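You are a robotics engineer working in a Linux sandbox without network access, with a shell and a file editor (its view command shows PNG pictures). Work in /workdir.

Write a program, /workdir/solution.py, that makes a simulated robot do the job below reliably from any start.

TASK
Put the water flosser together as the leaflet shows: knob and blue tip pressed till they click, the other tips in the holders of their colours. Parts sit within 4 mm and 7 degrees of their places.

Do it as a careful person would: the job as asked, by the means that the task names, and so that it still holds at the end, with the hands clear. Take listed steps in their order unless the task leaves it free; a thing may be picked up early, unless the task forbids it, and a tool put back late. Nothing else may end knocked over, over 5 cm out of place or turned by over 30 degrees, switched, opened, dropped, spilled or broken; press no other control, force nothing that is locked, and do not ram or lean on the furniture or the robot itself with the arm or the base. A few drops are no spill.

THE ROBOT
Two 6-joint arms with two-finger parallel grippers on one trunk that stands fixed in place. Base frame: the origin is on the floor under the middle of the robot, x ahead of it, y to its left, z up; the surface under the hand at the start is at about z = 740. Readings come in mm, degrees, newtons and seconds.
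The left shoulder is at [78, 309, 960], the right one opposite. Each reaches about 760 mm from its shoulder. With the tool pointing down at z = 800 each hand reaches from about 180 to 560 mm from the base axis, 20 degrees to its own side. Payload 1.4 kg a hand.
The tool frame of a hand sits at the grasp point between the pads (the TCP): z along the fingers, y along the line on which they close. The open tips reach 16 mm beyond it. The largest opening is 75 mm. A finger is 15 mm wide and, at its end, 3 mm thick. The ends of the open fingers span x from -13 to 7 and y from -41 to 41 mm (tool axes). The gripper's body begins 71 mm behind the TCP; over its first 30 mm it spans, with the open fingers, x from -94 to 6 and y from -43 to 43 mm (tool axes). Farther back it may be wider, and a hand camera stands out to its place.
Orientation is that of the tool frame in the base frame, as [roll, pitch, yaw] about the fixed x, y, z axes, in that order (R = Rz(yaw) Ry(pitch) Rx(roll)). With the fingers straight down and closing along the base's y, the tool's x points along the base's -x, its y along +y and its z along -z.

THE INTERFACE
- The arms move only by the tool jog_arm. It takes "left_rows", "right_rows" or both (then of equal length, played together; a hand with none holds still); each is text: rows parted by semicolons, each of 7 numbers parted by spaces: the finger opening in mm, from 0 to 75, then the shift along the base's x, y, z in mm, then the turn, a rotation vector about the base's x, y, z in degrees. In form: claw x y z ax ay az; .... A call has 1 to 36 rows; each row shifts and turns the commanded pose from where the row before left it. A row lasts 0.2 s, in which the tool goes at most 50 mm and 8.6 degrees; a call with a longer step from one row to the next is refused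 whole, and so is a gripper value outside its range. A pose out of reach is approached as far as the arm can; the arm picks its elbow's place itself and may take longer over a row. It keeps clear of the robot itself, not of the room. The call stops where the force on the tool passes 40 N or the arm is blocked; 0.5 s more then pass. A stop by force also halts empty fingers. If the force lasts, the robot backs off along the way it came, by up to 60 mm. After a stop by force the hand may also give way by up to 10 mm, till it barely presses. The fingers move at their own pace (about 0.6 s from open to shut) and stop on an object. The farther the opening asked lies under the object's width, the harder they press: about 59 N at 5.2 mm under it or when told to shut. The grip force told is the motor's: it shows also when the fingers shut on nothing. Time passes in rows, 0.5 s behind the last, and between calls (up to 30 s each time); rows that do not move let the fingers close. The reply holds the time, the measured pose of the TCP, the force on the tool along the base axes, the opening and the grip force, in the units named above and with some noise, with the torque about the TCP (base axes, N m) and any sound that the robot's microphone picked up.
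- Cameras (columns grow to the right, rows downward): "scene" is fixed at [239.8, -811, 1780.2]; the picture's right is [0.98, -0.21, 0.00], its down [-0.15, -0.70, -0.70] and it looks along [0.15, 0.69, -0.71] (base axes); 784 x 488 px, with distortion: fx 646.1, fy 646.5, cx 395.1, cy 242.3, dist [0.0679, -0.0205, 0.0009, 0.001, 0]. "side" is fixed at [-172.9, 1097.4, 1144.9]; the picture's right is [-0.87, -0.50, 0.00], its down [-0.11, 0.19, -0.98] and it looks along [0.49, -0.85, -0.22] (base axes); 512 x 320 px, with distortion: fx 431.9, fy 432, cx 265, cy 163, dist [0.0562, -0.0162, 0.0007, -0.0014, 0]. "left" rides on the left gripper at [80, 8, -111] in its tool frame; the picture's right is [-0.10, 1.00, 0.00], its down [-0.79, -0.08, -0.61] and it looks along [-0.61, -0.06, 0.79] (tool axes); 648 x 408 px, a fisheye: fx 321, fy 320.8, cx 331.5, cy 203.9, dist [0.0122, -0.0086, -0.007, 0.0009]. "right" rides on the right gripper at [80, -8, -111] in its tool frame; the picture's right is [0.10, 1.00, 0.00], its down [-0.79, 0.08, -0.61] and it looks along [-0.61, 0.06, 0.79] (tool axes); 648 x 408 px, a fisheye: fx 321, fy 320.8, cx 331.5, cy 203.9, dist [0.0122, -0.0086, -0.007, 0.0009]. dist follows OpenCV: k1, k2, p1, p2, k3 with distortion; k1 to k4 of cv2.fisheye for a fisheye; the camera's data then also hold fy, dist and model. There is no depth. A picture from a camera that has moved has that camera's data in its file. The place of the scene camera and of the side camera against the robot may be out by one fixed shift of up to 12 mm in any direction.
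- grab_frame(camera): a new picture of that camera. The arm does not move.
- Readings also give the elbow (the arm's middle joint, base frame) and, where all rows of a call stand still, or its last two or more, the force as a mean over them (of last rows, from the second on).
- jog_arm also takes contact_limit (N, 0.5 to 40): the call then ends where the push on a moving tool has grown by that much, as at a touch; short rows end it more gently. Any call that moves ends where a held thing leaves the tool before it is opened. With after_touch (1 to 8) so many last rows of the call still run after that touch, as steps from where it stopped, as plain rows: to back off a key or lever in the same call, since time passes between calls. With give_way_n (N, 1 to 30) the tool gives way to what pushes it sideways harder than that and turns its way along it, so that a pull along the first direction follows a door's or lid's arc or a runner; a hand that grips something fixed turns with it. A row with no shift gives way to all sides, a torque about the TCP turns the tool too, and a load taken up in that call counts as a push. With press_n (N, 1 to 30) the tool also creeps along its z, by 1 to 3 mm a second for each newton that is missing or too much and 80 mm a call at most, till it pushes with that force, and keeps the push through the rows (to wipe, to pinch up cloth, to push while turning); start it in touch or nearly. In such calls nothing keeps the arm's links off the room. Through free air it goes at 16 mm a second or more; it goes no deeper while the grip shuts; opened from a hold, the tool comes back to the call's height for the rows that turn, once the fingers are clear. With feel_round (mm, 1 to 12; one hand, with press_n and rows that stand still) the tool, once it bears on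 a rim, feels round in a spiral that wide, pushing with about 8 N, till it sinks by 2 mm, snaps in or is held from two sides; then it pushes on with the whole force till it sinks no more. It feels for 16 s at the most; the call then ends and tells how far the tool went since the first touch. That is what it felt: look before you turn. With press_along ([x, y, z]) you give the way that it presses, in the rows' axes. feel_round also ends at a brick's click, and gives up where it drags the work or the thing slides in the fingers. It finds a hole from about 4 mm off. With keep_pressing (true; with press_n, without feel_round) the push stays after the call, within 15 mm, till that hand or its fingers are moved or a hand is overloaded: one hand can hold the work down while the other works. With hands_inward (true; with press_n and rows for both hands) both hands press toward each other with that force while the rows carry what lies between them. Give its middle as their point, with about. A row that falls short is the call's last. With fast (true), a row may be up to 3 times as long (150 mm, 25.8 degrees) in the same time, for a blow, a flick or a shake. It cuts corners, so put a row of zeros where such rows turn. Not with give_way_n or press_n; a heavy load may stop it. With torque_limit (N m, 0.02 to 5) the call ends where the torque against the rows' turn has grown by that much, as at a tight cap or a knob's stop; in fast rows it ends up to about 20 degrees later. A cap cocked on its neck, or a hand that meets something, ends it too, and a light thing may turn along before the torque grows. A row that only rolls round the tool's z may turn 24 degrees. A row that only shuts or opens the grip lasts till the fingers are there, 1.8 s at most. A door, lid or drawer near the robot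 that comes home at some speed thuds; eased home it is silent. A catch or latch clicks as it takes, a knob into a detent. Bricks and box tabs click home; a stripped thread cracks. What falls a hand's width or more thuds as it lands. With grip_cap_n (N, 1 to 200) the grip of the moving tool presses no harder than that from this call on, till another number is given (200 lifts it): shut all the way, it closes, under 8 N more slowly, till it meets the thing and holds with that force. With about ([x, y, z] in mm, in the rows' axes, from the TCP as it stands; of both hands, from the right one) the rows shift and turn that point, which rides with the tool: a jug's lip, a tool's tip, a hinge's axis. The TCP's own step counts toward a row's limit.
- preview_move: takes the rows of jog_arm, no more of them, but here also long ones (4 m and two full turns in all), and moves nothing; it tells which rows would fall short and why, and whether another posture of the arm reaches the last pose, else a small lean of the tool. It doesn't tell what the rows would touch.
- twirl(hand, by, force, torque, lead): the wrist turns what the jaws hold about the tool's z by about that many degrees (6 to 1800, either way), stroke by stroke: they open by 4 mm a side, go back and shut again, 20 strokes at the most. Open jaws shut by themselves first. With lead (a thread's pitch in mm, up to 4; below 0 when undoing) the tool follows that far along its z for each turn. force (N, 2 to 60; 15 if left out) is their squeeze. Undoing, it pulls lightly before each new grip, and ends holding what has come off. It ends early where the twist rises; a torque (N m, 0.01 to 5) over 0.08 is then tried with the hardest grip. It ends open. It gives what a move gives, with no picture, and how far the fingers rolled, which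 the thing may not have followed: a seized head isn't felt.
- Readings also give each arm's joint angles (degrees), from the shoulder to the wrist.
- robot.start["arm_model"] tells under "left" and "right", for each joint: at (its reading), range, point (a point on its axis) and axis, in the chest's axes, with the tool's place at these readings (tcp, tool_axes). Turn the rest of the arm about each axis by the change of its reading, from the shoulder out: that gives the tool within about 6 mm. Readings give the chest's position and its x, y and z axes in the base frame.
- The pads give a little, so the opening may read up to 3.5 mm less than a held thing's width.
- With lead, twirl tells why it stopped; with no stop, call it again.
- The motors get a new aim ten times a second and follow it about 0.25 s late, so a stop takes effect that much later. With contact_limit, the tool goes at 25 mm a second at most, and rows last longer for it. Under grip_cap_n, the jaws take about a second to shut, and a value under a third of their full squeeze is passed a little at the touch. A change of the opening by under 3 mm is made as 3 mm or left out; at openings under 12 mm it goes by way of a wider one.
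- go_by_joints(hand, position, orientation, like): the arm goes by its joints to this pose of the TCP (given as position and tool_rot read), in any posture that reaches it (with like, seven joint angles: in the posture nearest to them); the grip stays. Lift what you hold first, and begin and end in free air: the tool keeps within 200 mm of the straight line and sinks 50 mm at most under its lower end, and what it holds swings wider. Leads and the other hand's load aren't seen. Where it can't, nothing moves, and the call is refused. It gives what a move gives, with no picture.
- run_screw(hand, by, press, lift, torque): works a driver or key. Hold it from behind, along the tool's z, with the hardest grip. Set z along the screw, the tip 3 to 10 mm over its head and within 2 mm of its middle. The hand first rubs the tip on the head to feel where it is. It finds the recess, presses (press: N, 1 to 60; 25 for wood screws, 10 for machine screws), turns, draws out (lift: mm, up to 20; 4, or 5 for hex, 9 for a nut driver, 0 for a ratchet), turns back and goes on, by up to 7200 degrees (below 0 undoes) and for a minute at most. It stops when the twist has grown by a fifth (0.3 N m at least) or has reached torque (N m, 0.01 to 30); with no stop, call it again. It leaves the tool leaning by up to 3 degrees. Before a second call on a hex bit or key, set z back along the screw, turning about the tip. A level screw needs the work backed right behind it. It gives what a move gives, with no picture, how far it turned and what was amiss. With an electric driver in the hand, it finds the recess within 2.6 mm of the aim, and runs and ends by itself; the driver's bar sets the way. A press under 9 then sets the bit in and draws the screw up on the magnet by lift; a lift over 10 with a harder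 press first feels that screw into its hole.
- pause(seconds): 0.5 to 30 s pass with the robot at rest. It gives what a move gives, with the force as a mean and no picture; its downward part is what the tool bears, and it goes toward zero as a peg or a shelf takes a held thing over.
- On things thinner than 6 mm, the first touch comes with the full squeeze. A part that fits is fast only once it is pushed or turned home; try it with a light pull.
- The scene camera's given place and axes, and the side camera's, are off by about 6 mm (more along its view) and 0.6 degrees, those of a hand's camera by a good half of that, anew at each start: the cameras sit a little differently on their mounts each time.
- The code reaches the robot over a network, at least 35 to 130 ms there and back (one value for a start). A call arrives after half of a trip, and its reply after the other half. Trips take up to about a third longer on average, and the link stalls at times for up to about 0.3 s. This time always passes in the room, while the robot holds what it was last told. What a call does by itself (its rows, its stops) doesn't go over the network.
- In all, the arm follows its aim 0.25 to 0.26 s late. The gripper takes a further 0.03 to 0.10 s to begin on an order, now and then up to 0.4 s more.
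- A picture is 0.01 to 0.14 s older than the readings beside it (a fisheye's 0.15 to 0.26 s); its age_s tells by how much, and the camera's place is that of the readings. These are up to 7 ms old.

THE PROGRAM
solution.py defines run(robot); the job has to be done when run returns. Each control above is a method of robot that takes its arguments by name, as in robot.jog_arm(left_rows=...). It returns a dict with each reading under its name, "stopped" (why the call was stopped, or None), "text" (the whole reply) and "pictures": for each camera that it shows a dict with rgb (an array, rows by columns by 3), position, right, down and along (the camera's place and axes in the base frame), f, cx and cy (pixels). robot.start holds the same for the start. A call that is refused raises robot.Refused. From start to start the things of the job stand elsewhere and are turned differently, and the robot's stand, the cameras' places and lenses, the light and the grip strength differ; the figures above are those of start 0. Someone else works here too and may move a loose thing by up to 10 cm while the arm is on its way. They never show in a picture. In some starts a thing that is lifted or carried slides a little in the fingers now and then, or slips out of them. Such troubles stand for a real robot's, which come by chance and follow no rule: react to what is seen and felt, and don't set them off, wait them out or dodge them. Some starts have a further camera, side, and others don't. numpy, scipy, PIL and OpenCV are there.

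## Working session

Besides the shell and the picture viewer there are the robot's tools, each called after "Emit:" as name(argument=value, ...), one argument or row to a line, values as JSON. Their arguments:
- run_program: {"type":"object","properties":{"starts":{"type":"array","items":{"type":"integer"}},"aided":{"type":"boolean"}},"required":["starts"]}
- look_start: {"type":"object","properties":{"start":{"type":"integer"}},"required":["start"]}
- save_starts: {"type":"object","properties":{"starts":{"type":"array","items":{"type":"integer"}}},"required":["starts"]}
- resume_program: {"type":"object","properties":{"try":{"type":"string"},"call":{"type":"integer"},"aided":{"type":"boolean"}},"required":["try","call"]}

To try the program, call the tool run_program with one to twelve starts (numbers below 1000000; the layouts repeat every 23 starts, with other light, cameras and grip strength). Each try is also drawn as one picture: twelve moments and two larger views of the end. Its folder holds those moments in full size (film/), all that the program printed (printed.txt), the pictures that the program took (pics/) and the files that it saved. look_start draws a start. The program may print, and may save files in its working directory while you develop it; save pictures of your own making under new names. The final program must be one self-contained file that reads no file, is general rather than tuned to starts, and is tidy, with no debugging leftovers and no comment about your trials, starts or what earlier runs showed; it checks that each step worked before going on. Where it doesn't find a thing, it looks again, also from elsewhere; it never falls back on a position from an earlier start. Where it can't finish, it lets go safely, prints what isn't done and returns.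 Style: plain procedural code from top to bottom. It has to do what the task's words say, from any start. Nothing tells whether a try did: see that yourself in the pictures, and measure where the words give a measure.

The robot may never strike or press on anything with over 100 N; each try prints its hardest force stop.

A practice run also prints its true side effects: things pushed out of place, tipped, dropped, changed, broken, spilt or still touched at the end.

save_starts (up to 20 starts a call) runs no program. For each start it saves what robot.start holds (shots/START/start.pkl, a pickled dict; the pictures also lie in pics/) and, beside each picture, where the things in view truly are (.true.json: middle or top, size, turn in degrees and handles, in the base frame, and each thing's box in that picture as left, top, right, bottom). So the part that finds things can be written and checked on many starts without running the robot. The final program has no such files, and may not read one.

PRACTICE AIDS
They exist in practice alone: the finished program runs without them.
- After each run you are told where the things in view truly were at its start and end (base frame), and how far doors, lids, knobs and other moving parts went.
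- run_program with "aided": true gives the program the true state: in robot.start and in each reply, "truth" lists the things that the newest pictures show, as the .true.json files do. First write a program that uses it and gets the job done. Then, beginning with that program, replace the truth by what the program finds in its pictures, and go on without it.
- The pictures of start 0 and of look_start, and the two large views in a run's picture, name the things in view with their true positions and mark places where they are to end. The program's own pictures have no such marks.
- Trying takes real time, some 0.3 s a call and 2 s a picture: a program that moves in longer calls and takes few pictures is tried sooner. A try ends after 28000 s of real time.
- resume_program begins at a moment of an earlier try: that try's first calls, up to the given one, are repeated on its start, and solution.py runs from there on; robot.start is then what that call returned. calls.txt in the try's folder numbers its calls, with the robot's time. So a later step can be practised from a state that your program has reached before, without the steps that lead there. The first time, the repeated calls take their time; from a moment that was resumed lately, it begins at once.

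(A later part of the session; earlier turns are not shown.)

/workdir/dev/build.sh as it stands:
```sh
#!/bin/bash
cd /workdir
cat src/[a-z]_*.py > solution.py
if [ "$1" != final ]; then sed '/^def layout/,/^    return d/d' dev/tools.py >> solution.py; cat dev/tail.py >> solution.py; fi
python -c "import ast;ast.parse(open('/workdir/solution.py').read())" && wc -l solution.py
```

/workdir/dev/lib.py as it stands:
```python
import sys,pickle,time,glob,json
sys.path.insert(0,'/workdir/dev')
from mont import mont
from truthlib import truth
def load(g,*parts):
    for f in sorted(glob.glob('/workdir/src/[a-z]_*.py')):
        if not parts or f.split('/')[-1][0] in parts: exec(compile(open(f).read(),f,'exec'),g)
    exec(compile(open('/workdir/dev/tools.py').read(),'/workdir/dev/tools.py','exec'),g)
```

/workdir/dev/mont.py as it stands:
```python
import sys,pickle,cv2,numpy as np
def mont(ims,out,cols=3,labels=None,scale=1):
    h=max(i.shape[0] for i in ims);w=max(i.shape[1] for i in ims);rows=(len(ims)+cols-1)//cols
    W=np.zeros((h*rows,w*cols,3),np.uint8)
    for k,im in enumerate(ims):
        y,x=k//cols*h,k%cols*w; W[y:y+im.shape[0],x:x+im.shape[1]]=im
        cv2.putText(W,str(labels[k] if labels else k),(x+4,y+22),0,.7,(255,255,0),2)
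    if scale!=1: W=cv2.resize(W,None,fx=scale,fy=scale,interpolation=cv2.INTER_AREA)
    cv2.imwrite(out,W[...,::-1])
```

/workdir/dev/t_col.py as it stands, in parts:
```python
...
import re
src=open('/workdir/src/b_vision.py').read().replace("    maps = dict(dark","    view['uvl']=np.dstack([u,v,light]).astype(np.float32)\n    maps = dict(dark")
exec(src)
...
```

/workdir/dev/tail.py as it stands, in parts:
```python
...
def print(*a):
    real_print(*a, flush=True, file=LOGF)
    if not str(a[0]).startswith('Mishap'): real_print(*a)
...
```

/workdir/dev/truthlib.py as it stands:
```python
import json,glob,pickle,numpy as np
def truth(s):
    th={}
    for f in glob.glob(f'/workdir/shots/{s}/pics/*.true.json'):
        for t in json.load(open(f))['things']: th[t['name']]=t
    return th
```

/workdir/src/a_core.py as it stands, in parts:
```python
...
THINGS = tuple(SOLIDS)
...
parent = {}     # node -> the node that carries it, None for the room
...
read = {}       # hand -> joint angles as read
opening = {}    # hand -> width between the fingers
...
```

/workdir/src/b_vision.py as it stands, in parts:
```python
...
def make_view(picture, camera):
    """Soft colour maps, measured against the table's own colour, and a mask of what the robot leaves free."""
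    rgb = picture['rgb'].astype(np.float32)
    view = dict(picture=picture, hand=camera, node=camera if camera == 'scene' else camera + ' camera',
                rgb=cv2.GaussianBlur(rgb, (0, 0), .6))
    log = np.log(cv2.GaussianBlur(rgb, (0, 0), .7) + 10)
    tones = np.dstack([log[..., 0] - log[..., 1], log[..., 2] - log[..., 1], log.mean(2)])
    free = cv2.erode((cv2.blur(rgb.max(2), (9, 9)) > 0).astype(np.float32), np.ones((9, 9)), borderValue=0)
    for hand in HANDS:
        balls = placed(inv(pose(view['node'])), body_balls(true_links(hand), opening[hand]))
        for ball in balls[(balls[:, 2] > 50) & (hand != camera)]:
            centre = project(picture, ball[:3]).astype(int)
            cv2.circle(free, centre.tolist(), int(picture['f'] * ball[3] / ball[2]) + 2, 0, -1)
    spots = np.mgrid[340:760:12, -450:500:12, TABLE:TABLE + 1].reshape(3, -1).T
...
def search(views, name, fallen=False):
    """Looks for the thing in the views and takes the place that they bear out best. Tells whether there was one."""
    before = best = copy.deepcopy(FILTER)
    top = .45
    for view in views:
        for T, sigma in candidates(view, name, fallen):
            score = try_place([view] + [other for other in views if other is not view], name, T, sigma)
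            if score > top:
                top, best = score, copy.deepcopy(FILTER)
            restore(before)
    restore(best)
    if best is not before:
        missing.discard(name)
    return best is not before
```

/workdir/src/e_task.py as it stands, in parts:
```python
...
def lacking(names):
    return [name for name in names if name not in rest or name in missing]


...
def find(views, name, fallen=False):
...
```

```bash
cd /workdir; cat src/e_task.py; cat dev/tail.py; cat dev/exp.sh; cat dev/brief.sh
```

```text
# ---------------------------------------------------------------- looking

VANTAGES = ((380, 230, 970, -25, 0), (400, 150, 1000, -50, 25), (400, 380, 980, 10, 20), (330, 200, 1000, -65, 0),
            (480, 200, 1020, -20, 20), (280, 300, 960, 0, -15))


def look(robot, camera, afar=False):
    """Takes a picture and updates everything that it shows."""
    view = make_view(robot.grab_frame(camera=camera)['pictures'][camera], camera)
    if afar:
        check_fingers(view)
    view['seen'] = register(view) if afar else track_all(view)
    return view


def lacking(names):
    return [name for name in names if name not in rest or name in missing]


def in_place(name):
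    if lacking([name]) or parent[name] != PLACES[name][0]:
        return False
    T = inv(place_of(name)) @ pose(name)
    return name in clicked if name in CLICKING else length(T[:2, 3]) < 4 and T[2, 3] < 3.5 and lean_of(T) < 8


def find(views, name, fallen=False):
    if search(views, name, fallen):
        if name in TIPS and 'block' in rest and lean_of(pose(name)) < 20:
            spin(name, yaw_of(pose('block')) - yaw_of(pose(name)))
        if entered(name):
            hand_over(name, PLACES[name][0])
        else:
            clicked.discard(name)


def look_about(robot, hand, afar=False):
    """Looks with the hand's camera and the scene's, and finds what stands on the table elsewhere than it did."""
    views = [look(robot, hand, afar), look(robot, 'scene')]
    for name in lacking(THINGS):
        if parent.get(name) is None:
            find(views, name)
    return views


def vantages(robot):
    """Takes the free hands in turn to places from which they see the table, and gives the views from each."""
    for (x, y, z, bearing, tilt), hand in itertools.product(VANTAGES, HANDS):
        tool = shift(x, SIDE[hand] * y, z) @ turn('z', SIDE[hand] * bearing) @ turn('y', 180 - tilt)
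        if not held_by(hand) and travel(robot, hand, shift(z=[0, 40, 80]) @ tool, 75, 30):
            yield look_about(robot, hand, True)


def look_round(robot):
    """Looks at the table once with each hand, ready to see that a part in its place sits too high."""
    for name in ORDER:
        if in_place(name) and name not in CLICKING:
            loosen(name, [0, 0, 1.5, 1, 1, 0])
    list(itertools.islice(vantages(robot), 2))


def survey(robot, names):
    """Looks over the table till these things are found, standing or fallen."""
    for views in vantages(robot):
        for name in lacking(names):
            if parent.get(name) not in HANDS:
                find(views, name, True)
        if not lacking(names):
            return
    unseen = lacking(names)
    missing.difference_update(unseen)
    raise RuntimeError('not seen anywhere: ' + ', '.join(unseen))


# ---------------------------------------------------------------- taking and leaving

def raised(hand, tool, most):
    """The pose raised by as much of this height as the arm reaches."""
    tools = shift(z=np.linspace(most, 0, 8)) @ tool
    return tools[np.argmax(strain(joints_to(hand, tools)) < strain(joints_to(hand, tool)) + 3)]


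def check_still(name, before):
    if name in missing or length(twist_of(inv(before) @ pose(name))) > 25:
        raise RuntimeError(f'the {name} was not where it had been')


def approach(robot, name, plan):
    """Brings the open fingers round the part, by sight."""
    hand, before = plan['hand'], pose(name)

    def backed(distance):
        return pose(name) @ plan['grip'] @ shift(z=-distance)

    tried.append((hand, backed(0)))
    if not travel(robot, hand, [raised(hand, backed(BACK), up) for up in (70, 0)], open_width(plan['hold'][1])):
        raise RuntimeError(f'there was no clear way to the {name}')
    seen = look_about(robot, hand)[0]['seen'][name] > 0
    for distance in (BACK, BACK / 2.2, 0):
        if not seen and not distance:
            missing.add(name)
        check_still(name, before)
        steer(robot, hand, backed(distance))
        seen |= look(robot, hand)['seen'][name] > 0
    for _ in range(3):
        off = np.abs((inv(backed(0)) @ pose(hand))[:3, 3])
        if off[1] < (2 if name == 'base' else .8) and off.max() < (3 if name == 'base' else 2):
            break
        home_in(robot, hand, pose(hand)[:3, 3], backed(0)[:3, 3], .8, 1.5)
        look(robot, hand)


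def grip(robot, name, plan):
    """Closes the fingers on the part."""
    hand, (_, width, squeeze, _) = plan['hand'], plan['hold']
    set_claw(robot, hand, 0, squeeze)
    grasp[hand] = opening[hand]
    if abs(opening[hand] - width + 1) > min(3.5, width / 2):
        loosen(name, *upset(name))
        raise RuntimeError(f'the fingers missed the {name}')
    hand_over(name, hand)
    loosen(name, [.3, 1, .3, 2, .7, 2], pose(hand))
    look(robot, hand)


def lift(robot, name):
    hand = parent[name]
    steer(robot, hand, raised(hand, pose(hand), 40))
    look(robot, hand)


def withdraw(robot, hand):
    """Opens the fingers and backs off along them."""
    if claw[hand] == 0:
        set_claw(robot, hand, open_width(opening[hand] + 1))
    tools = pose(hand) @ shift(z=np.linspace(-BACK, 0, 6))
    steer(robot, hand, tools[np.argmax(np.isfinite(strain(joints_to(hand, tools))))])


def let_go(robot, name, carrier, local, doubt):
    """Leaves the held thing at this frame of its carrier, and looks how it rests."""
    hand = parent[name]
    ease(robot, hand)
    settle(name, carrier, local, doubt)
    withdraw(robot, hand)
    look_about(robot, hand)


def carry(robot, name, goal):
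    """Takes the held part over the goal, in the attitude that suits the arm best. Gives that attitude."""
    hand = parent[name]
    attitudes, costs = ways_to_leave(name, goal)
    for i in np.argsort(costs)[:min(4, np.isfinite(costs).sum())]:
        tool = goal @ attitudes[i] @ inv(rest[name])
        if travel(robot, hand, [raised(hand, shift(z=PLACES[name][2] + 25) @ tool, up) for up in (40, 0)]):
            tried.append((hand, tool))
            look_about(robot, hand)
            return attitudes[i]
    raise RuntimeError(f'there was no clear way for the {name}')


def set_down(robot, name):
    """Leaves the held part at a free spot on the table."""
    hand, plan = parent[name], plan_relay(name)
    if not np.isfinite(plan['cost']):
        raise RuntimeError(f'there was no free spot for the {name}')
    goal = plan['goal'] @ carry(robot, name, plan['goal'])
    for height in (15, 4):
        steer(robot, hand, shift(z=height) @ goal @ inv(rest[name]), 8)
        look(robot, hand)
    send(robot, hand, leading(hand, line_to(hand, shift(z=-6) @ goal @ inv(rest[name])), 3)[0])
    let_go(robot, name, None, plan['goal'], [5, 5, .3, .5, .5, 10])


def drag_base(robot, plan):
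    hand = plan['hand']
    approach(robot, 'base', plan)
    grip(robot, 'base', plan)
    tools = plan['path'] @ inv(pose('base')) @ pose(hand)
    postures = joints_to(hand, shift(z=pose(hand)[2, 3] - tools[:, 2, 3]) @ tools)
    if np.isfinite(postures).all():
        send(robot, hand, leading(hand, list(postures[1:]), 10)[0])
    let_go(robot, 'base', None, flat(pose('base')), [4, 4, .3, .2, .2, 4])


# ---------------------------------------------------------------- putting parts on

TRIALS = ((0, 0), (0, 0), (-1.8, 0), (1.8, 0), (0, 1.6), (0, -1.6), (-3.6, 0), (3.6, 0))


def dipped(hand, point, q, depth):
    """The posture at which the shoulder alone has let the point down by so much; it moves most steadily alone."""
    return q + np.eye(6)[1] * depth / -rates(hand, point, q)[2, 1]


def line_up(robot, name, attitude, aside):
    """Brings the held part to where the shoulder alone would dip it into the mouth of its place. Gives that mouth."""
    hand, rim = parent[name], PLACES[name][2]

    def mouth():
        return shift(*(turn('z', read[hand][0]) @ shift(*aside))[:3, 3]) @ place_of(name) @ shift(z=rim) @ attitude

    for height in (24, 7) if height_of(name) > rim + 25 else (7,):
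        q = dipped(hand, mouth()[:3, 3], joints_to(hand, mouth() @ inv(rest[name])), -height)
        if not np.isfinite(q).all():
            raise RuntimeError(f'the place of the {name} was out of reach')
        steer(robot, hand, true_links(hand, q)[-1])
        look(robot, hand if height > 7 else 'scene')
    for last in (False, False, False, True):
        look(robot, hand)
        point = pose(name)[:3, 3]
        way = rates(hand, point)[:, 1] / -rates(hand, point)[2, 1]
        gap = (point - mouth()[:3, 3])[2]
        if last or entered(name) or length(point + gap * way - mouth()[:3, 3]) < .6 and 2 < gap < 10:
            return mouth()[:3, 3]
        home_in(robot, hand, point, mouth()[:3, 3] - 6 * way, .45, 3)


def insert(robot, name, mouth):
    """Lets the part down through the mouth with a light push. Gives the tool's pose at which it would be home."""
    hand, point, rim = parent[name], pose(name)[:3, 3], PLACES[name][2]
    seat = dipped(hand, point, read[hand], point[2] - mouth[2] + rim)
    if length((true_links(hand, seat)[-1] @ rest[name])[:2, 3] - mouth[:2]) > 2.5:
        entry = dipped(hand, point, read[hand], point[2] - mouth[2] + 4)
        seat = joints_to(hand, shift(z=4 - rim) @ true_links(hand, entry)[-1])
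        send(robot, hand, leading(hand, [entry], 3)[0])
    commands = leading(hand, [seat], 3)[0]
    send(robot, hand, commands + spaced([commands[-1], commands[-1] + lead(hand, point, np.array([0, 0, -3]))], 8))
    return true_links(hand, seat)[-1]


def press(robot, name, seat, most):
    """Pushes down harder and harder, and against any drift, till the part has clicked or is home.

    An arm that is held far off its command for long counts as blocked, so the hard pushes are short ones."""
    hand = parent[name]
    for force in range(6, most + 1, 3):
        if name in clicked or name not in CLICKING and height_of(name) < 1.5 or hand in astray:
            break
        point, q = pose(name)[:3, 3], joints_to(hand, shift(z=max(0, pose(hand)[2, 3] - seat[2, 3])) @ seat)
        drift = (rates(hand, point) @ (read[hand] - q))[:2]
        command = at_ease(hand, q) + lead(hand, point, np.r_[np.clip(-.35 * drift, -2.5, 2.5), -force])
        if length((true_links(hand, command)[-1] - pose(hand))[:3, 3]) < 100:
            send(robot, hand, spaced([aim[hand], command], 12))
        else:
            send(robot, hand, spaced([aim[hand], command, command, aim[hand]], 35))


def jostle(name):
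    """Allows that a push on the part has slid the base, or tilted its carrier in its seat."""
    loosen('base', [1.5, 1.5, 0, 0, 0, 1])
    if PLACES[name][0] != 'base':
        loosen(PLACES[name][0], [.3, .3, 0, 2.5, 2.5, 0])


def press_home(robot, name, seat, most):
    """Presses the part that has entered its place all the way in, lets go and sees how it sits."""
    carrier, local, _ = PLACES[name]
    press(robot, name, seat, 33 if name in CLICKING else most)
    height, doubt = (0, .3) if name in clicked else (max(0, height_of(name)), 2.5)
    local = local @ turn('z', yaw_of(inv(place_of(name)) @ pose(name)))
    jostle(name)
    let_go(robot, name, carrier, local @ shift(z=height), [.7, .7, doubt, 1.5, 1.5, .1])
    if in_place(name):
        settle(name, carrier, local, [.7, .7, .3, .4, .4, .1])
        tried.clear()


def put(robot, name):
    """Puts the held part into its place."""
    hand, carrier = parent[name], PLACES[name][0]
    before = pose(carrier)
    attitude = carry(robot, name, place_of(name))
    for aside in TRIALS:
        check_still(carrier, before)
        seat = insert(robot, name, line_up(robot, name, attitude, aside))
        look(robot, hand)
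        if not entered(name):
            press(robot, name, seat, 6)
            jostle(name)
            look(robot, hand)
        if name in clicked or entered(name):
            press_home(robot, name, seat, 12)
            return
        ease(robot, hand)
        steer(robot, hand, shift(z=12) @ pose(hand))
        loosen(name, *upset(name))
    raise RuntimeError(f'the {name} would not go in')


# ---------------------------------------------------------------- the job

counts = collections.Counter()      # how often each thing has been tried


def once_more(key, most):
    """Counts a try and tells whether it is one of so many in a row; after those, one is left out."""
    counts[key] += 1
    return counts[key] % (most + 1) > 0


def undone():
    """The parts that aren't in their places: one that is held first, then in the leaflet's order."""
    return sorted((name for name in ORDER if not in_place(name)), key=lambda name: parent.get(name) not in HANDS)


def take(robot, name):
    """Takes the part up and brings it to its place, or to where it can be taken better; or presses it home."""
    plan = plan_transfer(name, pose(name), place_of(name), known())
    relay = plan_relay(name) if plan['cost'] > 15 and not entered(name) else dict(total=np.inf)
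    plan = relay if relay['total'] < min(plan['cost'], 35) else plan
    if not np.isfinite(plan['cost']):
        tried.clear()
        missing.add(name)
        raise RuntimeError(f'no grip suited the {name}')
    hand = plan['hand']
    approach(robot, name, plan)
    if in_place(name):
        withdraw(robot, hand)
        return
    grip(robot, name, plan)
    if entered(name) and (name in CLICKING or once_more(('press', name), 2)):
        press_home(robot, name, shift(z=-max(height_of(name), 2)) @ pose(hand), 21)
    else:
        lift(robot, name)
        (set_down if plan is relay else put)(robot, name)


def step(robot, name):
    """Does the next thing that brings the part nearer to its place."""
    carrier, held = PLACES[name][0], parent.get(name) in HANDS
    needed = ['base', carrier] + [name] * (not held)
    if lacking(needed):
        survey(robot, needed)
    elif held and (name in clicked or entered(name)):
        press_home(robot, name, pose(parent[name]), 12)
    elif held:
        ready = carrier == 'base' or in_place(carrier)
        (put if ready and once_more(('put', name), 3) else set_down)(robot, name)
    else:
        free = not rides('wand', 'base') and counts['strokes'] < 8
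        stroke = plan_drag([part for part in undone() if part in rest]) if free else None
        if stroke:
            counts.update({'strokes': 1, name: -1})
            drag_base(robot, stroke)
        else:
            take(robot, name)


def recover(robot):
    """Gets the hands out of the way after a mishap."""
    for hand in HANDS:
        name = held_by(hand)
        if name == 'base':
            let_go(robot, name, None, flat(pose(name)), [4, 4, .3, .2, .2, 4])
        elif path_room(hand, read[hand][None], opening[hand])[0] < 25:
            if not name:
                withdraw(robot, hand)
            elif name not in clicked and not entered(name):
                ease(robot, hand)
                lift(robot, name)


def put_away(robot, hand):
    """Ends with the hand empty and clear of the work."""
    name = held_by(hand)
    if name and (name in clicked or entered(name)):
        press_home(robot, name, pose(hand), 12)
    elif name:
        set_down(robot, name)
    park(robot, hand)


def attempt(robot, action, *arguments):
    """Runs the action and, if it goes wrong, says so and recovers."""
    try:
        for hand in list(astray):
            take_bearings(robot, hand)
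        action(robot, *arguments)
    except (RuntimeError, ValueError, robot.Refused) as mishap:
        print('Mishap:', mishap)
        if action is not recover:
            attempt(robot, recover)


def run(robot):
    start_filter(robot.start)
    start_arms()
    for hand in HANDS:
        check_fingers(make_view(robot.start['pictures'][hand], hand))
    overview = make_view(robot.start['pictures']['scene'], 'scene')
    for name in THINGS:
        find([overview], name)
    attempt(robot, look_round)
    if lacking(THINGS):
        attempt(robot, survey, THINGS)
    front.append(min((T[0, 3] for T in known().values()), default=400))
    for _ in range(3):
        while undone() and counts[undone()[0]] < 16:
            counts[undone()[0]] += 1
            attempt(robot, step, undone()[0])
        attempt(robot, look_round)
        if not undone():
            break
    for hand in HANDS * 2:
        attempt(robot, put_away, hand)
    print('Not done: ' + ', '.join(undone()) if undone() else 'The flosser is put together.')


# ======== development instrumentation (not part of the final program)
import pickle, time, traceback
np.set_printoptions(precision=1, suppress=True, linewidth=220)
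DEV = dict(n=0, log=[], truth={}, last=None, fresh=set(), pic=0)
import builtins; LOGF = open('log.txt', 'w'); real_print = builtins.print
def say(*a): real_print('[%d]' % DEV['n'], *a, flush=True, file=LOGF)
def print(*a):
    real_print(*a, flush=True, file=LOGF)
    if not str(a[0]).startswith('Mishap'): real_print(*a)
class Recorder:
    def __init__(s, robot):
        s.robot, s.Refused, s.start = robot, robot.Refused, robot.start
        DEV['log'].append(('start', {}, robot.start)); s.keep(robot.start)
    def keep(s, r):
        if r.get('truth'):
            P = true_poses(r['truth']); DEV['truth'].update(P); DEV['fresh'] = set(P); DEV['raw'] = {KEY.get(t['name']): t for t in r['truth']}
        if 'left_position' in r: DEV['last'] = r
    def __getattr__(s, name):
        def call(**k):
            r = getattr(s.robot, name)(**k); DEV['n'] += 1
            DEV['log'].append((name, k, r)); s.keep(r)
            extra = [l for l in r['text'].split('\n') if not l.startswith(('left_', 'right_', 'time_s', 'chest', 'stops so', 'stopped')) and 'joints allow' not in l] if name != 'grab_frame' else []
            if r.get('stopped') or extra: say('  !!', name, r.get('stopped'), extra)
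            return r
        return call
def spy(name, before=None, after=None):
    f = globals()[name]
    def g(*a, **k):
        x = before(*a, **k) if before else None
        r = f(*a, **k)
        if after: after(r, x, *a, **k)
        return r
    globals()[name] = g
def sd(node, other):
    H = adjoint(inv(shift(*pose(node)[:3, 3]))) @ (sensitivity(node) - sensitivity(other))
    return np.sqrt(np.diag(H @ cov @ H.T))
def after_look(view, x, robot, camera, *a):
    name = DEV.get('part'); s = 'look %s ' % camera + ' '.join('%s:%.1f' % (n[:3], v) for n, v in view['seen'].items() if v)
    if name and name in rest:
        c = PLACES[name][0] if name in PLACES else 'base'
        if parent[name] in HANDS or parent[name] == c:
            ref = place_of(name) if name in PLACES else pose('base'); R = inv(ref) @ pose(name)
            s += ' | at %s lean %.1f sd %s' % (pose(name)[:3, 3] - ref[:3, 3], lean_of(R), sd(name, c)[:3])
            if name in DEV['fresh'] and c in DEV['fresh'] and name in PLACES:
                t = DEV['raw'][name]; s += ' TRUE %s tilt %s' % (DEV['truth'][name][:3, 3] - (DEV['truth'][c] @ PLACES[name][1])[:3, 3], t['tilt'])
        if camera in HANDS and parent[name] in (None, camera):
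            T = inv(pose(camera)) @ pose(name); s += ' | in tool %s axis %s' % (T[:3, 3], T[:3, 2] * 57.3)
    say(s)
    DEV.setdefault('states', []).append((DEV['n'], camera, copy.deepcopy((FILTER, read, opening, table_tone, aim, claw, droop, rub, kick, grasp, astray, clicked, counts, tried, front))))
    cv2.imwrite('o%03d.jpg' % DEV['n'], overlay(view)[..., ::-1])
def after_drive(r, x, robot, hand, corners, pace, *a, **k):
    F = np.array(DEV['last'][hand + '_force'])
    with np.printoptions(precision=2):
        say('   drive', hand[0], 'n%d' % len(corners), 'go', (true_links(hand, corners[-1])[-1] - x)[:3, 3].round(1), 'res', (pose(hand) - true_links(hand, corners[-1])[-1])[:3, 3].round(1), 'dq', read[hand] - corners[-1], 'F', F)
spy('look', after=after_look)
spy('drive', lambda robot, hand, *a, **k: pose(hand), after_drive)
def after_press(r, x, robot, name, *a):
    hand = parent[name]; say('   press calls', DEV['n'] - x, 'at', pose(name)[:3, 3] - place_of(name)[:3, 3], 'F', DEV['last'][hand + '_force'], DEV['last'][hand + '_wrist_torque'])
spy('press', lambda *a: DEV['n'], after_press)
spy('insert', lambda robot, name, m: say('   insert, gap %.1f' % (pose(name)[2, 3] - m[2])))
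spy('home_in', lambda robot, hand, p, *a: (DEV['n'], apply(inv(pose(hand)), p)), lambda r, x, robot, hand, p, g, *a: say('   home', g - p, 'calls', DEV['n'] - x[0], 'res', apply(pose(hand), x[1]) - g, 'kick', kick[hand].ravel(), 'rub', rub[hand], 'dr', droop[hand]))
spy('set_claw', after=lambda r, x, robot, hand, *a: say('   claw', a, opening[hand], DEV['last'][hand + '_grip_force']))
spy('approach', lambda robot, name, plan: (DEV.update(part=name), say('== TAKE', name, describe(plan), (spot_of(pose('base')), spot_of(plan['path'][-1])) if 'path' in plan else '')))
spy('drag_base', after=lambda *a: say('dragged', spot_of(pose('base')), errs(DEV['truth'])))
spy('step', after=lambda r, x, robot, name: say('== STEP', name, in_place(name)))
spy('set_down', lambda robot, name: say('== SET DOWN', name))
spy('look_round', after=lambda *a: say('== ROUND', undone(), ' '.join('%s%s' % (n[:3], (inv(place_of(n)) @ pose(n))[:3, 3]) for n in ORDER if n in rest and parent[n])))
spy('take_bearings', lambda robot, h: read[h], lambda r, x, robot, h: say('bearings', read[h] - x))
spy('put', lambda robot, name, *a: say('== PUT', name, *[x for x in a if isinstance(x, str)]))
spy('search', lambda views, name, *a: pose(name) if name in rest else None, lambda r, x, views, name, *a: say('search', name, r, (pose(name)[:3, 3], round(lean_of(pose(name)))) if name in rest else None, 'MOVED %.0f' % length((x - pose(name))[:3, 3]) if x is not None and length((x - pose(name))[:3, 3]) > 8 else ''))
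spy('survey', after=lambda *a: say('survey', errs(DEV['truth'])))
spy('check_fingers', lambda v: rest[v['node']], lambda r, x, v: say('fingers', v['hand'], twist_of(inv(x) @ rest[v['node']])))
spy('doubt_arm', lambda h: say('doubt arm', h) if DEV['n'] else 0)
spy('measure_moved', lambda v, name, f: pose(name), lambda r, x, v, name, f: say('   SLIP' if parent[name] in HANDS else '   nudged', name, v['hand'], (pose(name) @ nudge(r['twist']) - x)[:3, 3], 'agree', f['agree'], r['agree']) if r is not f else 0)
EVENTS = []
real_run = run
def run(robot):
    t = time.time()
    try: real_run(Recorder(robot))
    except Exception: traceback.print_exc(); print(traceback.format_exc())
    say('END real %.0f s' % (time.time() - t))
    pickle.dump((DEV['log'], DEV.get('states'), EVENTS), open('log.pkl', 'wb'))
#!/bin/bash
# exp.sh RUN CALL file.py : dev build that restores the state of that look and runs experiment(robot)
cd /workdir; dev/build.sh >/dev/null
python - "$@" <<'P' >> solution.py
import sys,glob,pickle,base64,zlib
r,_,st=sys.argv[1].partition(':'); d=glob.glob('/workdir/runs/%03d_start%s'%(int(r),st or '*'))[0]
st=[s for s in pickle.load(open(d+'/log.pkl','rb'))[1] if s[0]==int(sys.argv[2])][0][2]
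print('import base64,zlib\nSAVED=pickle.loads(zlib.decompress(base64.b64decode(%r)))'%base64.b64encode(zlib.compress(pickle.dumps(st))))
print(open(sys.argv[3]).read())
print('''
def real_run(robot):
    restore(SAVED[0])
    for live,old in zip((read, opening, table_tone, aim, claw, droop, rub, kick, grasp, astray, clicked, counts),SAVED[1:]): live.update(old)
    front.extend(SAVED[-1]); tried.extend(SAVED[-2])
    DEV['n']=%d
    experiment(robot)
'''%int(sys.argv[2]))
P
#!/bin/bash
# brief.sh RUN... : one short block a run
for d in $(for r in "$@"; do ls -d /workdir/runs/$(printf %03d ${r%%:*})_start$([[ $r == *:* ]] && echo ${r##*:} || echo "*"); done); do echo "--- $(basename $d)"
grep -E "== |!!|Mishap|Not done|insert|dragged|survey|MOVED|Error|END|press|bearings|SLIP|doubt|line [0-9]+, in" $d/log.txt | grep -vE "^\[0\] search" | sed -E 's/ +/ /g; s/\[ /[/g; s/ \]/]/g; s/== PUT [a-z]+//; s/^\[[0-9]+\] insert, gap.*/ins/; s/^\[[0-9]+\] press calls ([0-9]+).*/pr\1/; s/^\[[0-9]+\] !! jog_arm None \[.heard: ([a-z ]+).\]/<\1>/; s/^\[[0-9]+\] == STEP [a-z]+ True/OK;/; s/^\[[0-9]+\] == STEP [a-z]+ False/no;/; s/== TAKE //; s/^\[[0-9]+\] *$//; s/array//g; s/; the commanded pose is now the measured one//; s/== ROUND (\[[^]]*\]).*/ROUND\1/; s/ pr0//; s/(base [^(]*)\(.*/\1/' | tr '\n' ' ' | sed -E 's/ +/ /g; s/ pr0//g' | cut -c1-${W:-1500}; echo; done
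```

```bash
cd /workdir/dev; cat t_start.py; ../dev/build.sh; timeout 550 python t_start.py 22:124 17:101 2>&1 | tail -40
```

```text
# t_start.py RUN:START.. : replays the looks of a try up to its first grip
from lib import *
load(globals(),'a','b','c','d','e')
class Fake:
    def grab_frame(s,camera): return s.r
def replay(a,verbose=False,upto=60):
    r,_,st=a.partition(':'); d=glob.glob('/workdir/runs/%03d_start%s'%(int(r),st or '*'))[0]
    log=pickle.load(open(d+'/log.pkl','rb'))[0]; start=log[0][2]; P=true_poses(truth(st).values())
    reset(); table_tone.clear(); start_filter(start); start_arms()
    views=[make_view(start['pictures'][c],c) for c in ('scene',*HANDS)]
    f=[check_fingers(v) for v in views[1:]]; f=''
    for name in THINGS:
        find(views[:1],name)
    print(a,f,errs(P))
    robot=Fake(); line=[]; ims=[]; last=None
    for n,(name,k,r) in enumerate(log[1:upto],1):
        if name!='grab_frame':
            note(r)
            if 'grip_cap_n' in k: break
            continue
        robot.r=r; cam=k['camera']; v=look(robot,cam,cam!='scene' and opening[cam]>74.5)
        if cam=='scene' and last is not None and log[n-1][0]=='grab_frame':
            for t in lacking(THINGS): find([last,v],t)
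        last=v if cam!='scene' else None
        if verbose: print(n,cam,' '.join('%s:%.1f'%(t[:3],s) for t,s in v['seen'].items() if s),'|',errs(P),error['left offset'],error['right offset']); ims.append((n,overlay(v)))
        if cam!='scene': line.append('%s%d/%d'%(cam[0],sum(s>0 for s in v['seen'].values()),sum(s<0 for s in v['seen'].values()))+'!'*sum(s==-1 for s in v['seen'].values()))
    print('   ',' '.join(line),errs(P))
    return ims
if __name__=='__main__':
    args=[a for a in sys.argv[1:] if ':' in a]; show=[int(a) for a in sys.argv[1:] if ':' not in a]
    for a in args:
        ims=replay(a,bool(show),max(show)+1 if show else 45)
        if show: mont([i for n,i in ims if n in show],'/workdir/pics/m.png',cols=3,labels=[n for n,i in ims if n in show],scale=.8)
1925 solution.py
22:124  base:3/-0 block:3/0 tank:4 wand:3 lid:1 knob:2 blue:NONE green:3 yellow:3 pink:51!!
    l6/1 r4/0 r6/0 r4/0 r3/0 r3/0 base:3/-0 block:1/0 tank:2 wand:2 lid:2 knob:2 blue:2 green:1 yellow:2 pink:49!!
17:101  base:6/-0 block:3/1 tank:5 wand:4 lid:8 knob:8 blue:NONE green:NONE yellow:3 pink:48!!
    l5/1 r5/0 l10/1! l10/1! l9/0 l9/0 base:5/-0 block:3/0 tank:4 wand:4 lid:6 knob:6 blue:3 green:4 yellow:3 pink:47!!?
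```

```bash
cd /workdir/dev; timeout 550 python t_start.py 22:124 2 3 5 6 8 2>&1 | tail -40; W=600 ./brief.sh 22:124 17:101; grep -n "pink" ../runs/022_start124/log.txt | head -20; python - <<'E'
from lib import *
t=truth('124')
for k,v in t.items(): print(k, {a:b for a,b in v.items() if a in('middle','top','tilt','turn')})
E
```

```text
22:124  base:3/-0 block:3/0 tank:4 wand:3 lid:1 knob:2 blue:NONE green:3 yellow:3 pink:51!!
3 left bas:0.9 blo:0.9 lea:0.3 wan:0.8 gre:0.9 yel:0.9 pin:-0.1 | base:4/-0 block:3/0 tank:3 wand:4 lid:4 knob:4 blue:NONE green:2 yellow:2 pink:49!! [ 0.29 -0.25 -0.13 -0.98  2.37 -2.27] [0. 0. 0. 0. 0. 0.]
4 scene bas:0.7 blo:1.0 lea:0.9 tan:1.0 wan:0.7 lid:1.0 kno:1.0 gre:-0.1 yel:0.9 pin:0.7 | base:4/-0 block:2/0 tank:2 wand:3 lid:5 knob:5 blue:2 green:1 yellow:2 pink:48!! [ 0.26 -0.27 -0.12 -0.99  2.37 -2.31] [0. 0. 0. 0. 0. 0.]
7 right bas:0.5 lea:0.2 tan:0.7 lid:1.0 | base:2/-1 block:1/-0 tank:1 wand:2 lid:1 knob:1 blue:1 green:0 yellow:1 pink:48!! [ 0.3  -0.31 -0.09 -0.9   2.44 -1.94] [ 0.14  0.27 -0.23  1.12  0.27 -3.4 ]
8 scene bas:0.9 blo:1.0 lea:0.9 tan:1.0 wan:0.6 lid:1.0 kno:1.0 blu:-0.1 gre:-0.1 yel:0.9 pin:0.6 | base:2/-1 block:1/0 tank:1 wand:3 lid:1 knob:1 blue:2 green:0 yellow:1 pink:48!! [ 0.3  -0.29 -0.11 -0.91  2.46 -1.96] [ 0.13  0.27 -0.24  1.1   0.27 -3.44]
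    l6/1 r4/0 base:2/-1 block:1/0 tank:1 wand:3 lid:1 knob:1 blue:2 green:0 yellow:1 pink:48!!
--- 022_start124
[8] ROUND['knob', 'tank', 'lid', 'wand', 'blue', 'green', 'yellow', 'pink'] [8] knob R 4/10: 4.5 ins <snap> pr7 OK; [53] tank R55/20: 1.2 ins OK; [94] lid R14/30: 3.0 ins OK; [126] wand L62/20: 1.2 ins OK; [160] blue L42/30: 3.8 ins <snap> pr6 OK; [203] green L42/20: 3.5 ins OK; [244] yellow L42/20: 4.5 ins OK; [284] pink L42/20: 5.2 ins pr1 ins OK; [375] ROUND[] [376] END real 606 s 

--- 017_start101
[8] survey [8] base L50/10: 1.7 [29] dragged [362.1 -51.9 -7.7] no; [29] base R50/20: 1.2 [49] dragged [399.7 -51.8 -65.5] no; [49] knob R 4/10: 5.3 [62] survey [62] knob R 4/20: 4.8 ins <snap> pr5 OK; [99] tank R75/30: 2.5 ins pr2 OK; [147] lid R14/30: 5.0 ins OK; [183] wand L82/20: 2.2 ins pr3 OK; [225] survey [225] blue L18/30: 4.1 [236] survey Not done: blue [237] END real 601 s 

13:[0] search pink True (array([487.5, 106.6, 746.3]), 1) 
24:[8] == ROUND ['knob', 'tank', 'lid', 'wand', 'blue', 'green', 'yellow', 'pink'] 
283:[284] == TAKE pink L42/20: 5.2 
301:[304] == PUT pink
336:[368] == STEP pink True
flosser base {'tilt': 0}
flosser tank {'tilt': 0}
flosser tank lid {'tilt': 0}
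flosser wand {'tilt': 0}
pink flosser tip {'tilt': 0}
yellow flosser tip {'tilt': 0}
green flosser tip {'tilt': 0}
pressure knob {'tilt': 0}
blue flosser tip {'tilt': 0}
tip block {'tilt': 0}
```

View /workdir/pics/m.png

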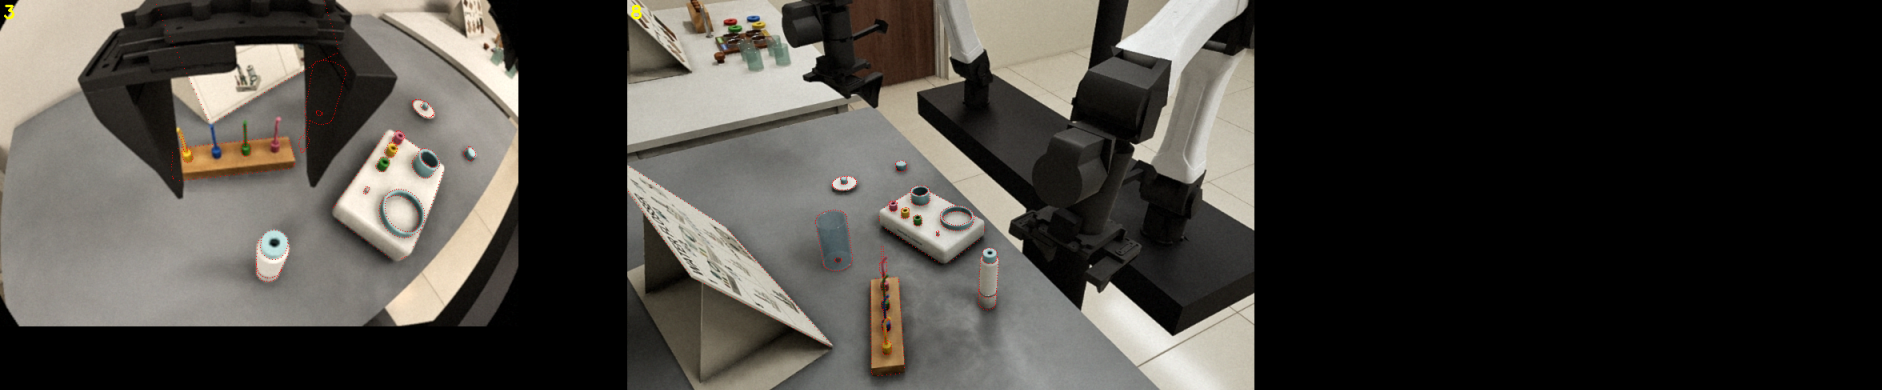

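```bash
cd /workdir/dev; cat lib.py; cat tools.py; cat t_det.py
```

```text
import sys,pickle,time,glob,json
sys.path.insert(0,'/workdir/dev')
from mont import mont
from truthlib import truth
def load(g,*parts):
    for f in sorted(glob.glob('/workdir/src/[a-z]_*.py')):
        if not parts or f.split('/')[-1][0] in parts: exec(compile(open(f).read(),f,'exec'),g)
    exec(compile(open('/workdir/dev/tools.py').read(),'/workdir/dev/tools.py','exec'),g)
np.set_printoptions(precision=2,suppress=True,linewidth=200)
KEY={'flosser base':'base','tip block':'block','flosser tank':'tank','flosser tank lid':'lid','flosser wand':'wand','pressure knob':'knob','leaflet':'leaflet',**{t+' flosser tip':t for t in TIPS}}
def true_poses(things):
    P={}
    for t in things:
        k=KEY.get(t['name'])
        if not k: continue
        T=shift(*t['centre'][:2],t['foot_top_z'][0])@turn('z',t['yaw'])
        if k in TIPS: T=T@shift(0,2.2,0)
        if k=='leaflet': T=T@shift(0,-96,0)@LEAFLET_LEAN
        P[k]=T
    return P
def reset():
    cov[:]=0;parent.clear();rest.clear();read.clear();missing.clear()
    for v in error.values(): v[:]=0
def overlay(view,s=1):
    im=cv2.resize(view['picture']['rgb'],None,fx=s,fy=s,interpolation=cv2.INTER_CUBIC)
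    for n,T in known().items():
        e=outline(view,n,T)
        for p in pixels_of(view,apply(T,e['points'])):
            if np.abs(p).max()<3000: cv2.circle(im,tuple(int(v) for v in np.round((p+.5)*s-.5)),0 if s<2 else 1,(255,0,255) if n in missing else (255,0,0),-1)
    return im if view['node']=='scene' else np.ascontiguousarray(im[::-1,::-1])
def errs(P):
    o=[]
    for n in THINGS:
        if n not in rest: o.append(n+':NONE')
        elif n in P:
            d=pose(n)[:3,3]-P[n][:3,3]; y=wrap(2*(yaw_of(pose(n))-yaw_of(P[n])))/2 if n=='block' else wrap(yaw_of(pose(n))-yaw_of(P[n]))
            o.append('%s:%.0f'%(n,length(d))+('/%.0f'%y if n in('base','block','leaflet') else '')+('!!' if length(d)>22 else '')+('?' if n in missing else ''))
    return ' '.join(o)
def detail(view,name,size=400,pad=15):
    T=pose(name);e=outline(view,name,T);px=pixels_of(view,apply(T,e['points']))
    if len(px)<3: return np.zeros((size,size,3),np.uint8)
    tg=pixels_of(view,apply(T,e['points']+.1*e['along']))-px;nr=tg[:,::-1]*[1,-1]/length(tg)[:,None]
    nr*=np.sign(((pixels_of(view,apply(T,e['points']+.1*e['across']))-px)*nr).sum(1))[:,None]
    off,ok=seek(view,e['colour'],px,nr,3)
    H,W=view['rgb'].shape[:2];q=np.clip(px,0,[W,H]);c=(q.max(0)+q.min(0))/2;s=size/(np.ptp(q,axis=0).max()+2*pad)
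    im=cv2.warpAffine(view['picture']['rgb'],np.array([[s,0,size/2-s*c[0]],[0,s,size/2-s*c[1]]]),(size,size),flags=cv2.INTER_CUBIC)
    f=lambda p:tuple(int(v) for v in np.round(np.clip((p-c)*s+size/2,-9999,9999)))
    for p,n,o,k in zip(px,nr,off,ok):
        cv2.circle(im,f(p),1,(255,0,0) if not k else (0,255,0) if abs(o)<1 else (255,160,0),-1)
        if k and abs(o)>=1: cv2.circle(im,f(p+o*n),1,(0,0,255),-1)
    return im if view['node']=='scene' else np.ascontiguousarray(im[::-1,::-1])
def layout(s):
    reset(); d=pickle.load(open(f'/workdir/shots/{s}/start.pkl','rb')); start_filter(d)
    P=true_poses(truth(s).values()); P['leaflet']=pickle.load(open('/workdir/dev/leaf.pkl','rb'))[s]
    for n in P: settle(n,None,P[n],[.5]*6)
    return d
def describe(p):
    if not np.isfinite(p['cost']): return '   --     '
    g=p['grip']; return '%s%2.0f/%2.0f:%4.1f'%(p['hand'][0].upper(),p['hold'][0],180-lean_of(g),p['cost'])
from lib import *
load(globals(),'a','b')
ims=[];MT=[]
for s in [int(a) for a in sys.argv[1:]] or range(23):
    reset(); d=pickle.load(open(f'/workdir/shots/{s}/start.pkl','rb')); start_filter(d); t=time.time()
    V=[make_view(d['pictures'][c],c) for c in ('scene','left','right')]
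    f=[]
    for v,h in zip(V[1:],HANDS):
        m=rest[h+' camera']; f.append(v and check_fingers(v,h))
        if f[-1]: MT.append(rest[h+' camera'][:3,3]-m[:3,3])
    V=[v for v in V if v]
    for n in THINGS: search(V,n)
    print(s,'%.1fs'%(time.time()-t),f,errs(true_poses(truth(s).values())),flush=True); ims+=[overlay(v) for v in V]
print(np.mean(MT,0),np.std(MT,0),len(MT))
for k in range(0,len(ims),12): mont(ims[k:k+12],'/tmp/a%d.png'%(k//12),cols=3,scale=.85)
```

```bash
cd /workdir; python - <<'E'
import re
p='src/b_vision.py'; s=open(p).read()
s=s.replace("""                rgb=cv2.GaussianBlur(rgb, (0, 0), .6))
""","""                rgb=cv2.GaussianBlur(rgb, (0, 0), .6), seen={})
""")
s=s.replace("""    top = .45
    for view in views:""","""    top = max(.45, sum(view['seen'].get(name, 0) for view in views) + .1)
    for view in views:""")
open(p,'w').write(s)
p='src/e_task.py'; s=open(p).read()
s=s.replace("""    for name in lacking(THINGS):
        if parent.get(name) is None:
            find(views, name)
    return views
""","""    for name in THINGS:
        if parent.get(name) is None and (lacking([name]) or afar and views[0]['seen'][name] < 0):
            find(views, name)
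    return views
""")
open(p,'w').write(s)
p='dev/t_start.py'; s=open(p).read()
s=s.replace("""            for t in lacking(THINGS): find([last,v],t)
""","""            for t in THINGS:
                if lacking([t]) or opening[last['hand']]>74.5 and last['seen'][t]<0: find([last,v],t)
""")
open(p,'w').write(s)
E
cd dev; (timeout 560 python t_start.py 22:124 17:101 22:126 17:100 17:102 17:103 17:104 17:105 23:106 23:107 > /tmp/s1.txt 2>&1 &) ; timeout 560 python t_start.py 23:108 23:109 23:110 23:111 23:112 23:113 23:114 23:115 23:116 23:117 > /tmp/s2.txt 2>&1; sleep 20; cat /tmp/s1.txt /tmp/s2.txt
```

```text
22:124  base:3/-0 block:3/0 tank:4 wand:3 lid:1 knob:2 blue:NONE green:3 yellow:3 pink:51!!
    l6/1 r4/0 r6/0 r4/0 r3/0 r3/0 base:7/-0 block:6/0 tank:6 wand:7 lid:6 knob:6 blue:6 green:5 yellow:6 pink:5
17:101  base:6/-0 block:3/1 tank:5 wand:4 lid:8 knob:8 blue:NONE green:NONE yellow:3 pink:48!!
    l5/1 r5/0 l11/0 l11/0 l10/0 l10/0 base:5/-0 block:3/0 tank:4 wand:4 lid:6 knob:6 blue:3 green:4 yellow:3 pink:3
22:126  base:20/0 block:20/1 tank:21 wand:21 lid:20 knob:19 blue:NONE green:21 yellow:NONE pink:20
    l6/0 r6/0 l4/0 l5/0 l3/0 l3/0 base:15/-0 block:16/0 tank:16 wand:14 lid:15 knob:14 blue:15 green:15 yellow:16 pink:15
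17:100  base:14/0 block:16/-0 tank:16 wand:14 lid:15 knob:16 blue:16 green:16 yellow:17 pink:16
    l8/0 r5/0 l4/0 l4/0 l3/0 l3/0 base:13/-0 block:13/-0 tank:13 wand:13 lid:13 knob:13 blue:13 green:12 yellow:14 pink:13
17:102  base:6/-0 block:6/1 tank:9 wand:3 lid:8 knob:8 blue:5 green:5 yellow:4 pink:6
    l10/0 r5/0 r10/1 r11/0 r6/0 r9/0 base:5/-1 block:5/0 tank:6 wand:5 lid:5 knob:5 blue:4 green:5 yellow:5 pink:5
17:103  base:25/0!! block:26/1!! tank:25!! wand:26!! lid:26!! knob:26!! blue:NONE green:27!! yellow:NONE pink:26!!
    l6/0 r2/0 r8/1 r8/1 r7/1 r8/0 r8/0 base:10/0 block:10/1 tank:10 wand:10 lid:11 knob:11 blue:11 green:12 yellow:12 pink:11
17:104  base:13/-0 block:12/0 tank:14 wand:13 lid:12 knob:11 blue:12 green:13 yellow:12 pink:12
    l9/0 r2/0 l8/3 l7/3 l7/3 l8/1 base:10/0 block:10/-0 tank:11 wand:11 lid:10 knob:10 blue:11 green:11 yellow:11 pink:11
17:105  base:10/0 block:11/0 leaflet:20/0 tank:10 wand:10 lid:9 knob:9 blue:10 green:10 yellow:10 pink:10
    l6/0 r3/0 l5/0 l4/0 l4/0 l4/0 base:8/0 block:7/0 leaflet:17/-0 tank:7 wand:8 lid:6 knob:6 blue:7 green:6 yellow:7 pink:6
23:106  base:5/-0 block:6/-0 tank:9 wand:NONE lid:7 knob:4 blue:5 green:5 yellow:5 pink:3
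    l7/0 r7/0 r6/3 r7/1 r6/0 r5/0 base:8/0 block:7/1 tank:11 wand:6 lid:11 knob:7 blue:6 green:7 yellow:6 pink:6
23:107  base:25/0!! block:20/-0 tank:23!! wand:21 lid:22!! knob:22!! blue:22 green:22 yellow:22 pink:20
    l7/0 r5/0 r3/0 r3/0 r2/1! l5/0 l7/0 l8/0 l8/0 l7/0 l8/0 l8/0 l7/0 l7/0 base:88/0!! block:14/0 tank:13 wand:15 lid:13 knob:13 blue:15 green:15 yellow:15 pink:14
23:108  base:4/0 block:7/1 tank:5 wand:6 lid:7 knob:5 blue:9 green:8 yellow:9 pink:8
    l10/0 r1/0 r4/0 r4/0 r4/0 r3/0 base:6/1 block:8/1 tank:16 wand:5 lid:7 knob:4 blue:9 green:8 yellow:9 pink:9
23:109  base:3/-1 block:1/-0 tank:2 wand:1 lid:4 knob:3 blue:NONE green:3 yellow:NONE pink:3
    l9/0 r1/0 l10/0 r4/0 l6/0 r8/0 l10/0 r5/0 l10/0 l5/0 l6/0 l6/0 base:5/-4 block:2/-0 tank:2 wand:2 lid:3 knob:2 blue:3 green:3 yellow:3 pink:3
23:110  base:6/-0 block:7/1 tank:8 wand:8 lid:8 knob:8 blue:6 green:6 yellow:6 pink:6
    l7/0 r7/1 l6/0 l6/0 l6/0 l6/0 l5/0 base:12/0 block:12/1 tank:12 wand:13 lid:12 knob:11 blue:11 green:12 yellow:11 pink:12
23:111  base:2/0 block:2/0 tank:3 wand:NONE lid:2 knob:1 blue:NONE green:3 yellow:NONE pink:3
    l8/0 r6/0 l2/0 l1/0 l1/0 l11/0 l3/0 l3/0 l2/0 l11/0 l2/0 l3/0 l3/0 l1/0 base:2/0 block:2/-0 tank:1 wand:2 lid:1 knob:2 blue:2 green:2 yellow:2 pink:1
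23:112  base:4/-0 block:2/1 tank:4 wand:3 lid:4 knob:2 blue:4 green:4 yellow:4 pink:4
    l8/0 r4/0 l4/0 l4/0 l4/0 l4/0 l4/0 l4/0 l4/0 base:3/-0 block:2/-0 tank:4 wand:3 lid:5 knob:3 blue:3 green:3 yellow:3 pink:3
23:113  base:13/-0 block:14/-0 tank:13 wand:13 lid:13 knob:14 blue:13 green:13 yellow:12 pink:12
    l9/0 r3/0 l6/0 l5/1! l9/1! l6/0 l6/0 l5/0 l5/0 base:67/7!! block:9/-1 tank:5 wand:4 lid:8 knob:8 blue:8 green:8 yellow:9 pink:8
23:114  base:9/-0 tank:10 wand:9 lid:10 knob:9 blue:8 green:8 yellow:8 pink:8
    l10/0 r3/0 l2/0 l2/0 l2/0 l2/0 base:5/0 tank:7 wand:5 lid:7 knob:7 blue:3 green:4 yellow:3 pink:4
23:115  base:NONE block:5/1 tank:6 wand:5 lid:8 knob:5 blue:4 green:5 yellow:3 pink:5
    l10/0 r9/0 l6/1 l7/0 l5/0 l4/0 base:5/0 block:5/0 tank:5 wand:5 lid:6 knob:5 blue:5 green:5 yellow:5 pink:5
23:116  base:22/1!! block:14/1 tank:21 wand:17 lid:19 knob:17 blue:14 green:14 yellow:13 pink:15
    l9/0 r2/0 r3/0 r3/0 r2/0 r2/0 base:11/0 block:8/0 tank:10 wand:9 lid:9 knob:8 blue:7 green:7 yellow:7 pink:7
23:117  base:4/-1 block:4/-0 tank:5 wand:5 lid:5 knob:3 blue:4 green:4 yellow:4 pink:5
    l10/0 r5/0 r3/0 r3/0 r3/0 r3/0 base:5/-1 block:4/-1 tank:6 wand:4 lid:5 knob:4 blue:4 green:4 yellow:4 pink:4
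```

```bash
cd /workdir; ls runs | tr '\n' ' '; echo; grep -l -E "left the tool|slipped out" runs/*/log.txt runs/*/printed.txt 2>/dev/null; grep -h -E "left the tool|slipped out" runs/*/log.txt runs/*/printed.txt 2>/dev/null | cut -c1-200 | head; ls runs/023_start116; grep -E "thud" runs/*/log.txt runs/*/printed.txt | cut -c1-200 | head
```

```text
002_start1 004_start13 005_start13 006_start0 007_start0 008_start10 009_start20 010_start20 011_start20 012_start20 013_start3 014_start20 015_start20 016_start19 016_start3 017_start100 017_start101 017_start102 017_start103 017_start104 017_start105 018_start103 019_start103 020_start103 021_start102 022_start124 022_start126 023_start106 023_start107 023_start108 023_start109 023_start110 023_start111 023_start112 023_start113 023_start114 023_start115 023_start116 023_start117 
runs/023_start108/log.txt
[187]   !! jog_arm stopped in row 18 (left hand): the held thing left the tool; the commanded pose is now the measured one []
Mishap: the base slipped out of the left hand
calls.txt
film
film.png
log.pkl
log.txt
o003.jpg
o004.jpg
o007.jpg
o008.jpg
o010.jpg
o011.jpg
o013.jpg
o015.jpg
o017.jpg
o019.jpg
o025.jpg
o026.jpg
o028.jpg
o029.jpg
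o031.jpg
o033.jpg
o035.jpg
o037.jpg
o043.jpg
o044.jpg
o047.jpg
o048.jpg
o050.jpg
o052.jpg
o054.jpg
o061.jpg
o064.jpg
o066.jpg
o068.jpg
o070.jpg
o071.jpg
o073.jpg
o075.jpg
o076.jpg
o080.jpg
o083.jpg
o092.jpg
o093.jpg
o096.jpg
o097.jpg
o099.jpg
o101.jpg
o103.jpg
o107.jpg
o109.jpg
o111.jpg
o113.jpg
o114.jpg
o116.jpg
o118.jpg
o119.jpg
o132.jpg
o145.jpg
o158.jpg
o160.jpg
o162.jpg
o166.jpg
o168.jpg
o169.jpg
o182.jpg
o195.jpg
o208.jpg
o211.jpg
o213.jpg
o217.jpg
o219.jpg
o220.jpg
o233.jpg
o246.jpg
o249.jpg
o250.jpg
o252.jpg
o254.jpg
o255.jpg
o258.jpg
o260.jpg
o261.jpg
o263.jpg
o265.jpg
o266.jpg
o270.jpg
o272.jpg
o273.jpg
o275.jpg
o277.jpg
o278.jpg
o291.jpg
o304.jpg
o313.jpg
o316.jpg
o317.jpg
o321.jpg
o322.jpg
o326.jpg
o334.jpg
o337.jpg
o340.jpg
o344.jpg
o345.jpg
o348.jpg
o349.jpg
o352.jpg
o353.jpg
o356.jpg
o357.jpg
o359.jpg
o361.jpg
o363.jpg
o365.jpg
o370.jpg
o371.jpg
o373.jpg
o374.jpg
o376.jpg
o377.jpg
o380.jpg
o381.jpg
o384.jpg
o385.jpg
o388.jpg
o389.jpg
o392.jpg
o393.jpg
o396.jpg
o397.jpg
o400.jpg
o401.jpg
o404.jpg
o405.jpg
o408.jpg
o409.jpg
o412.jpg
o413.jpg
o416.jpg
o417.jpg
o420.jpg
o421.jpg
o424.jpg
o425.jpg
o428.jpg
o429.jpg
pics
printed.txt
solution.py
```

```bash
cd /workdir; dev/build.sh
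```

```text
1925 solution.py
```

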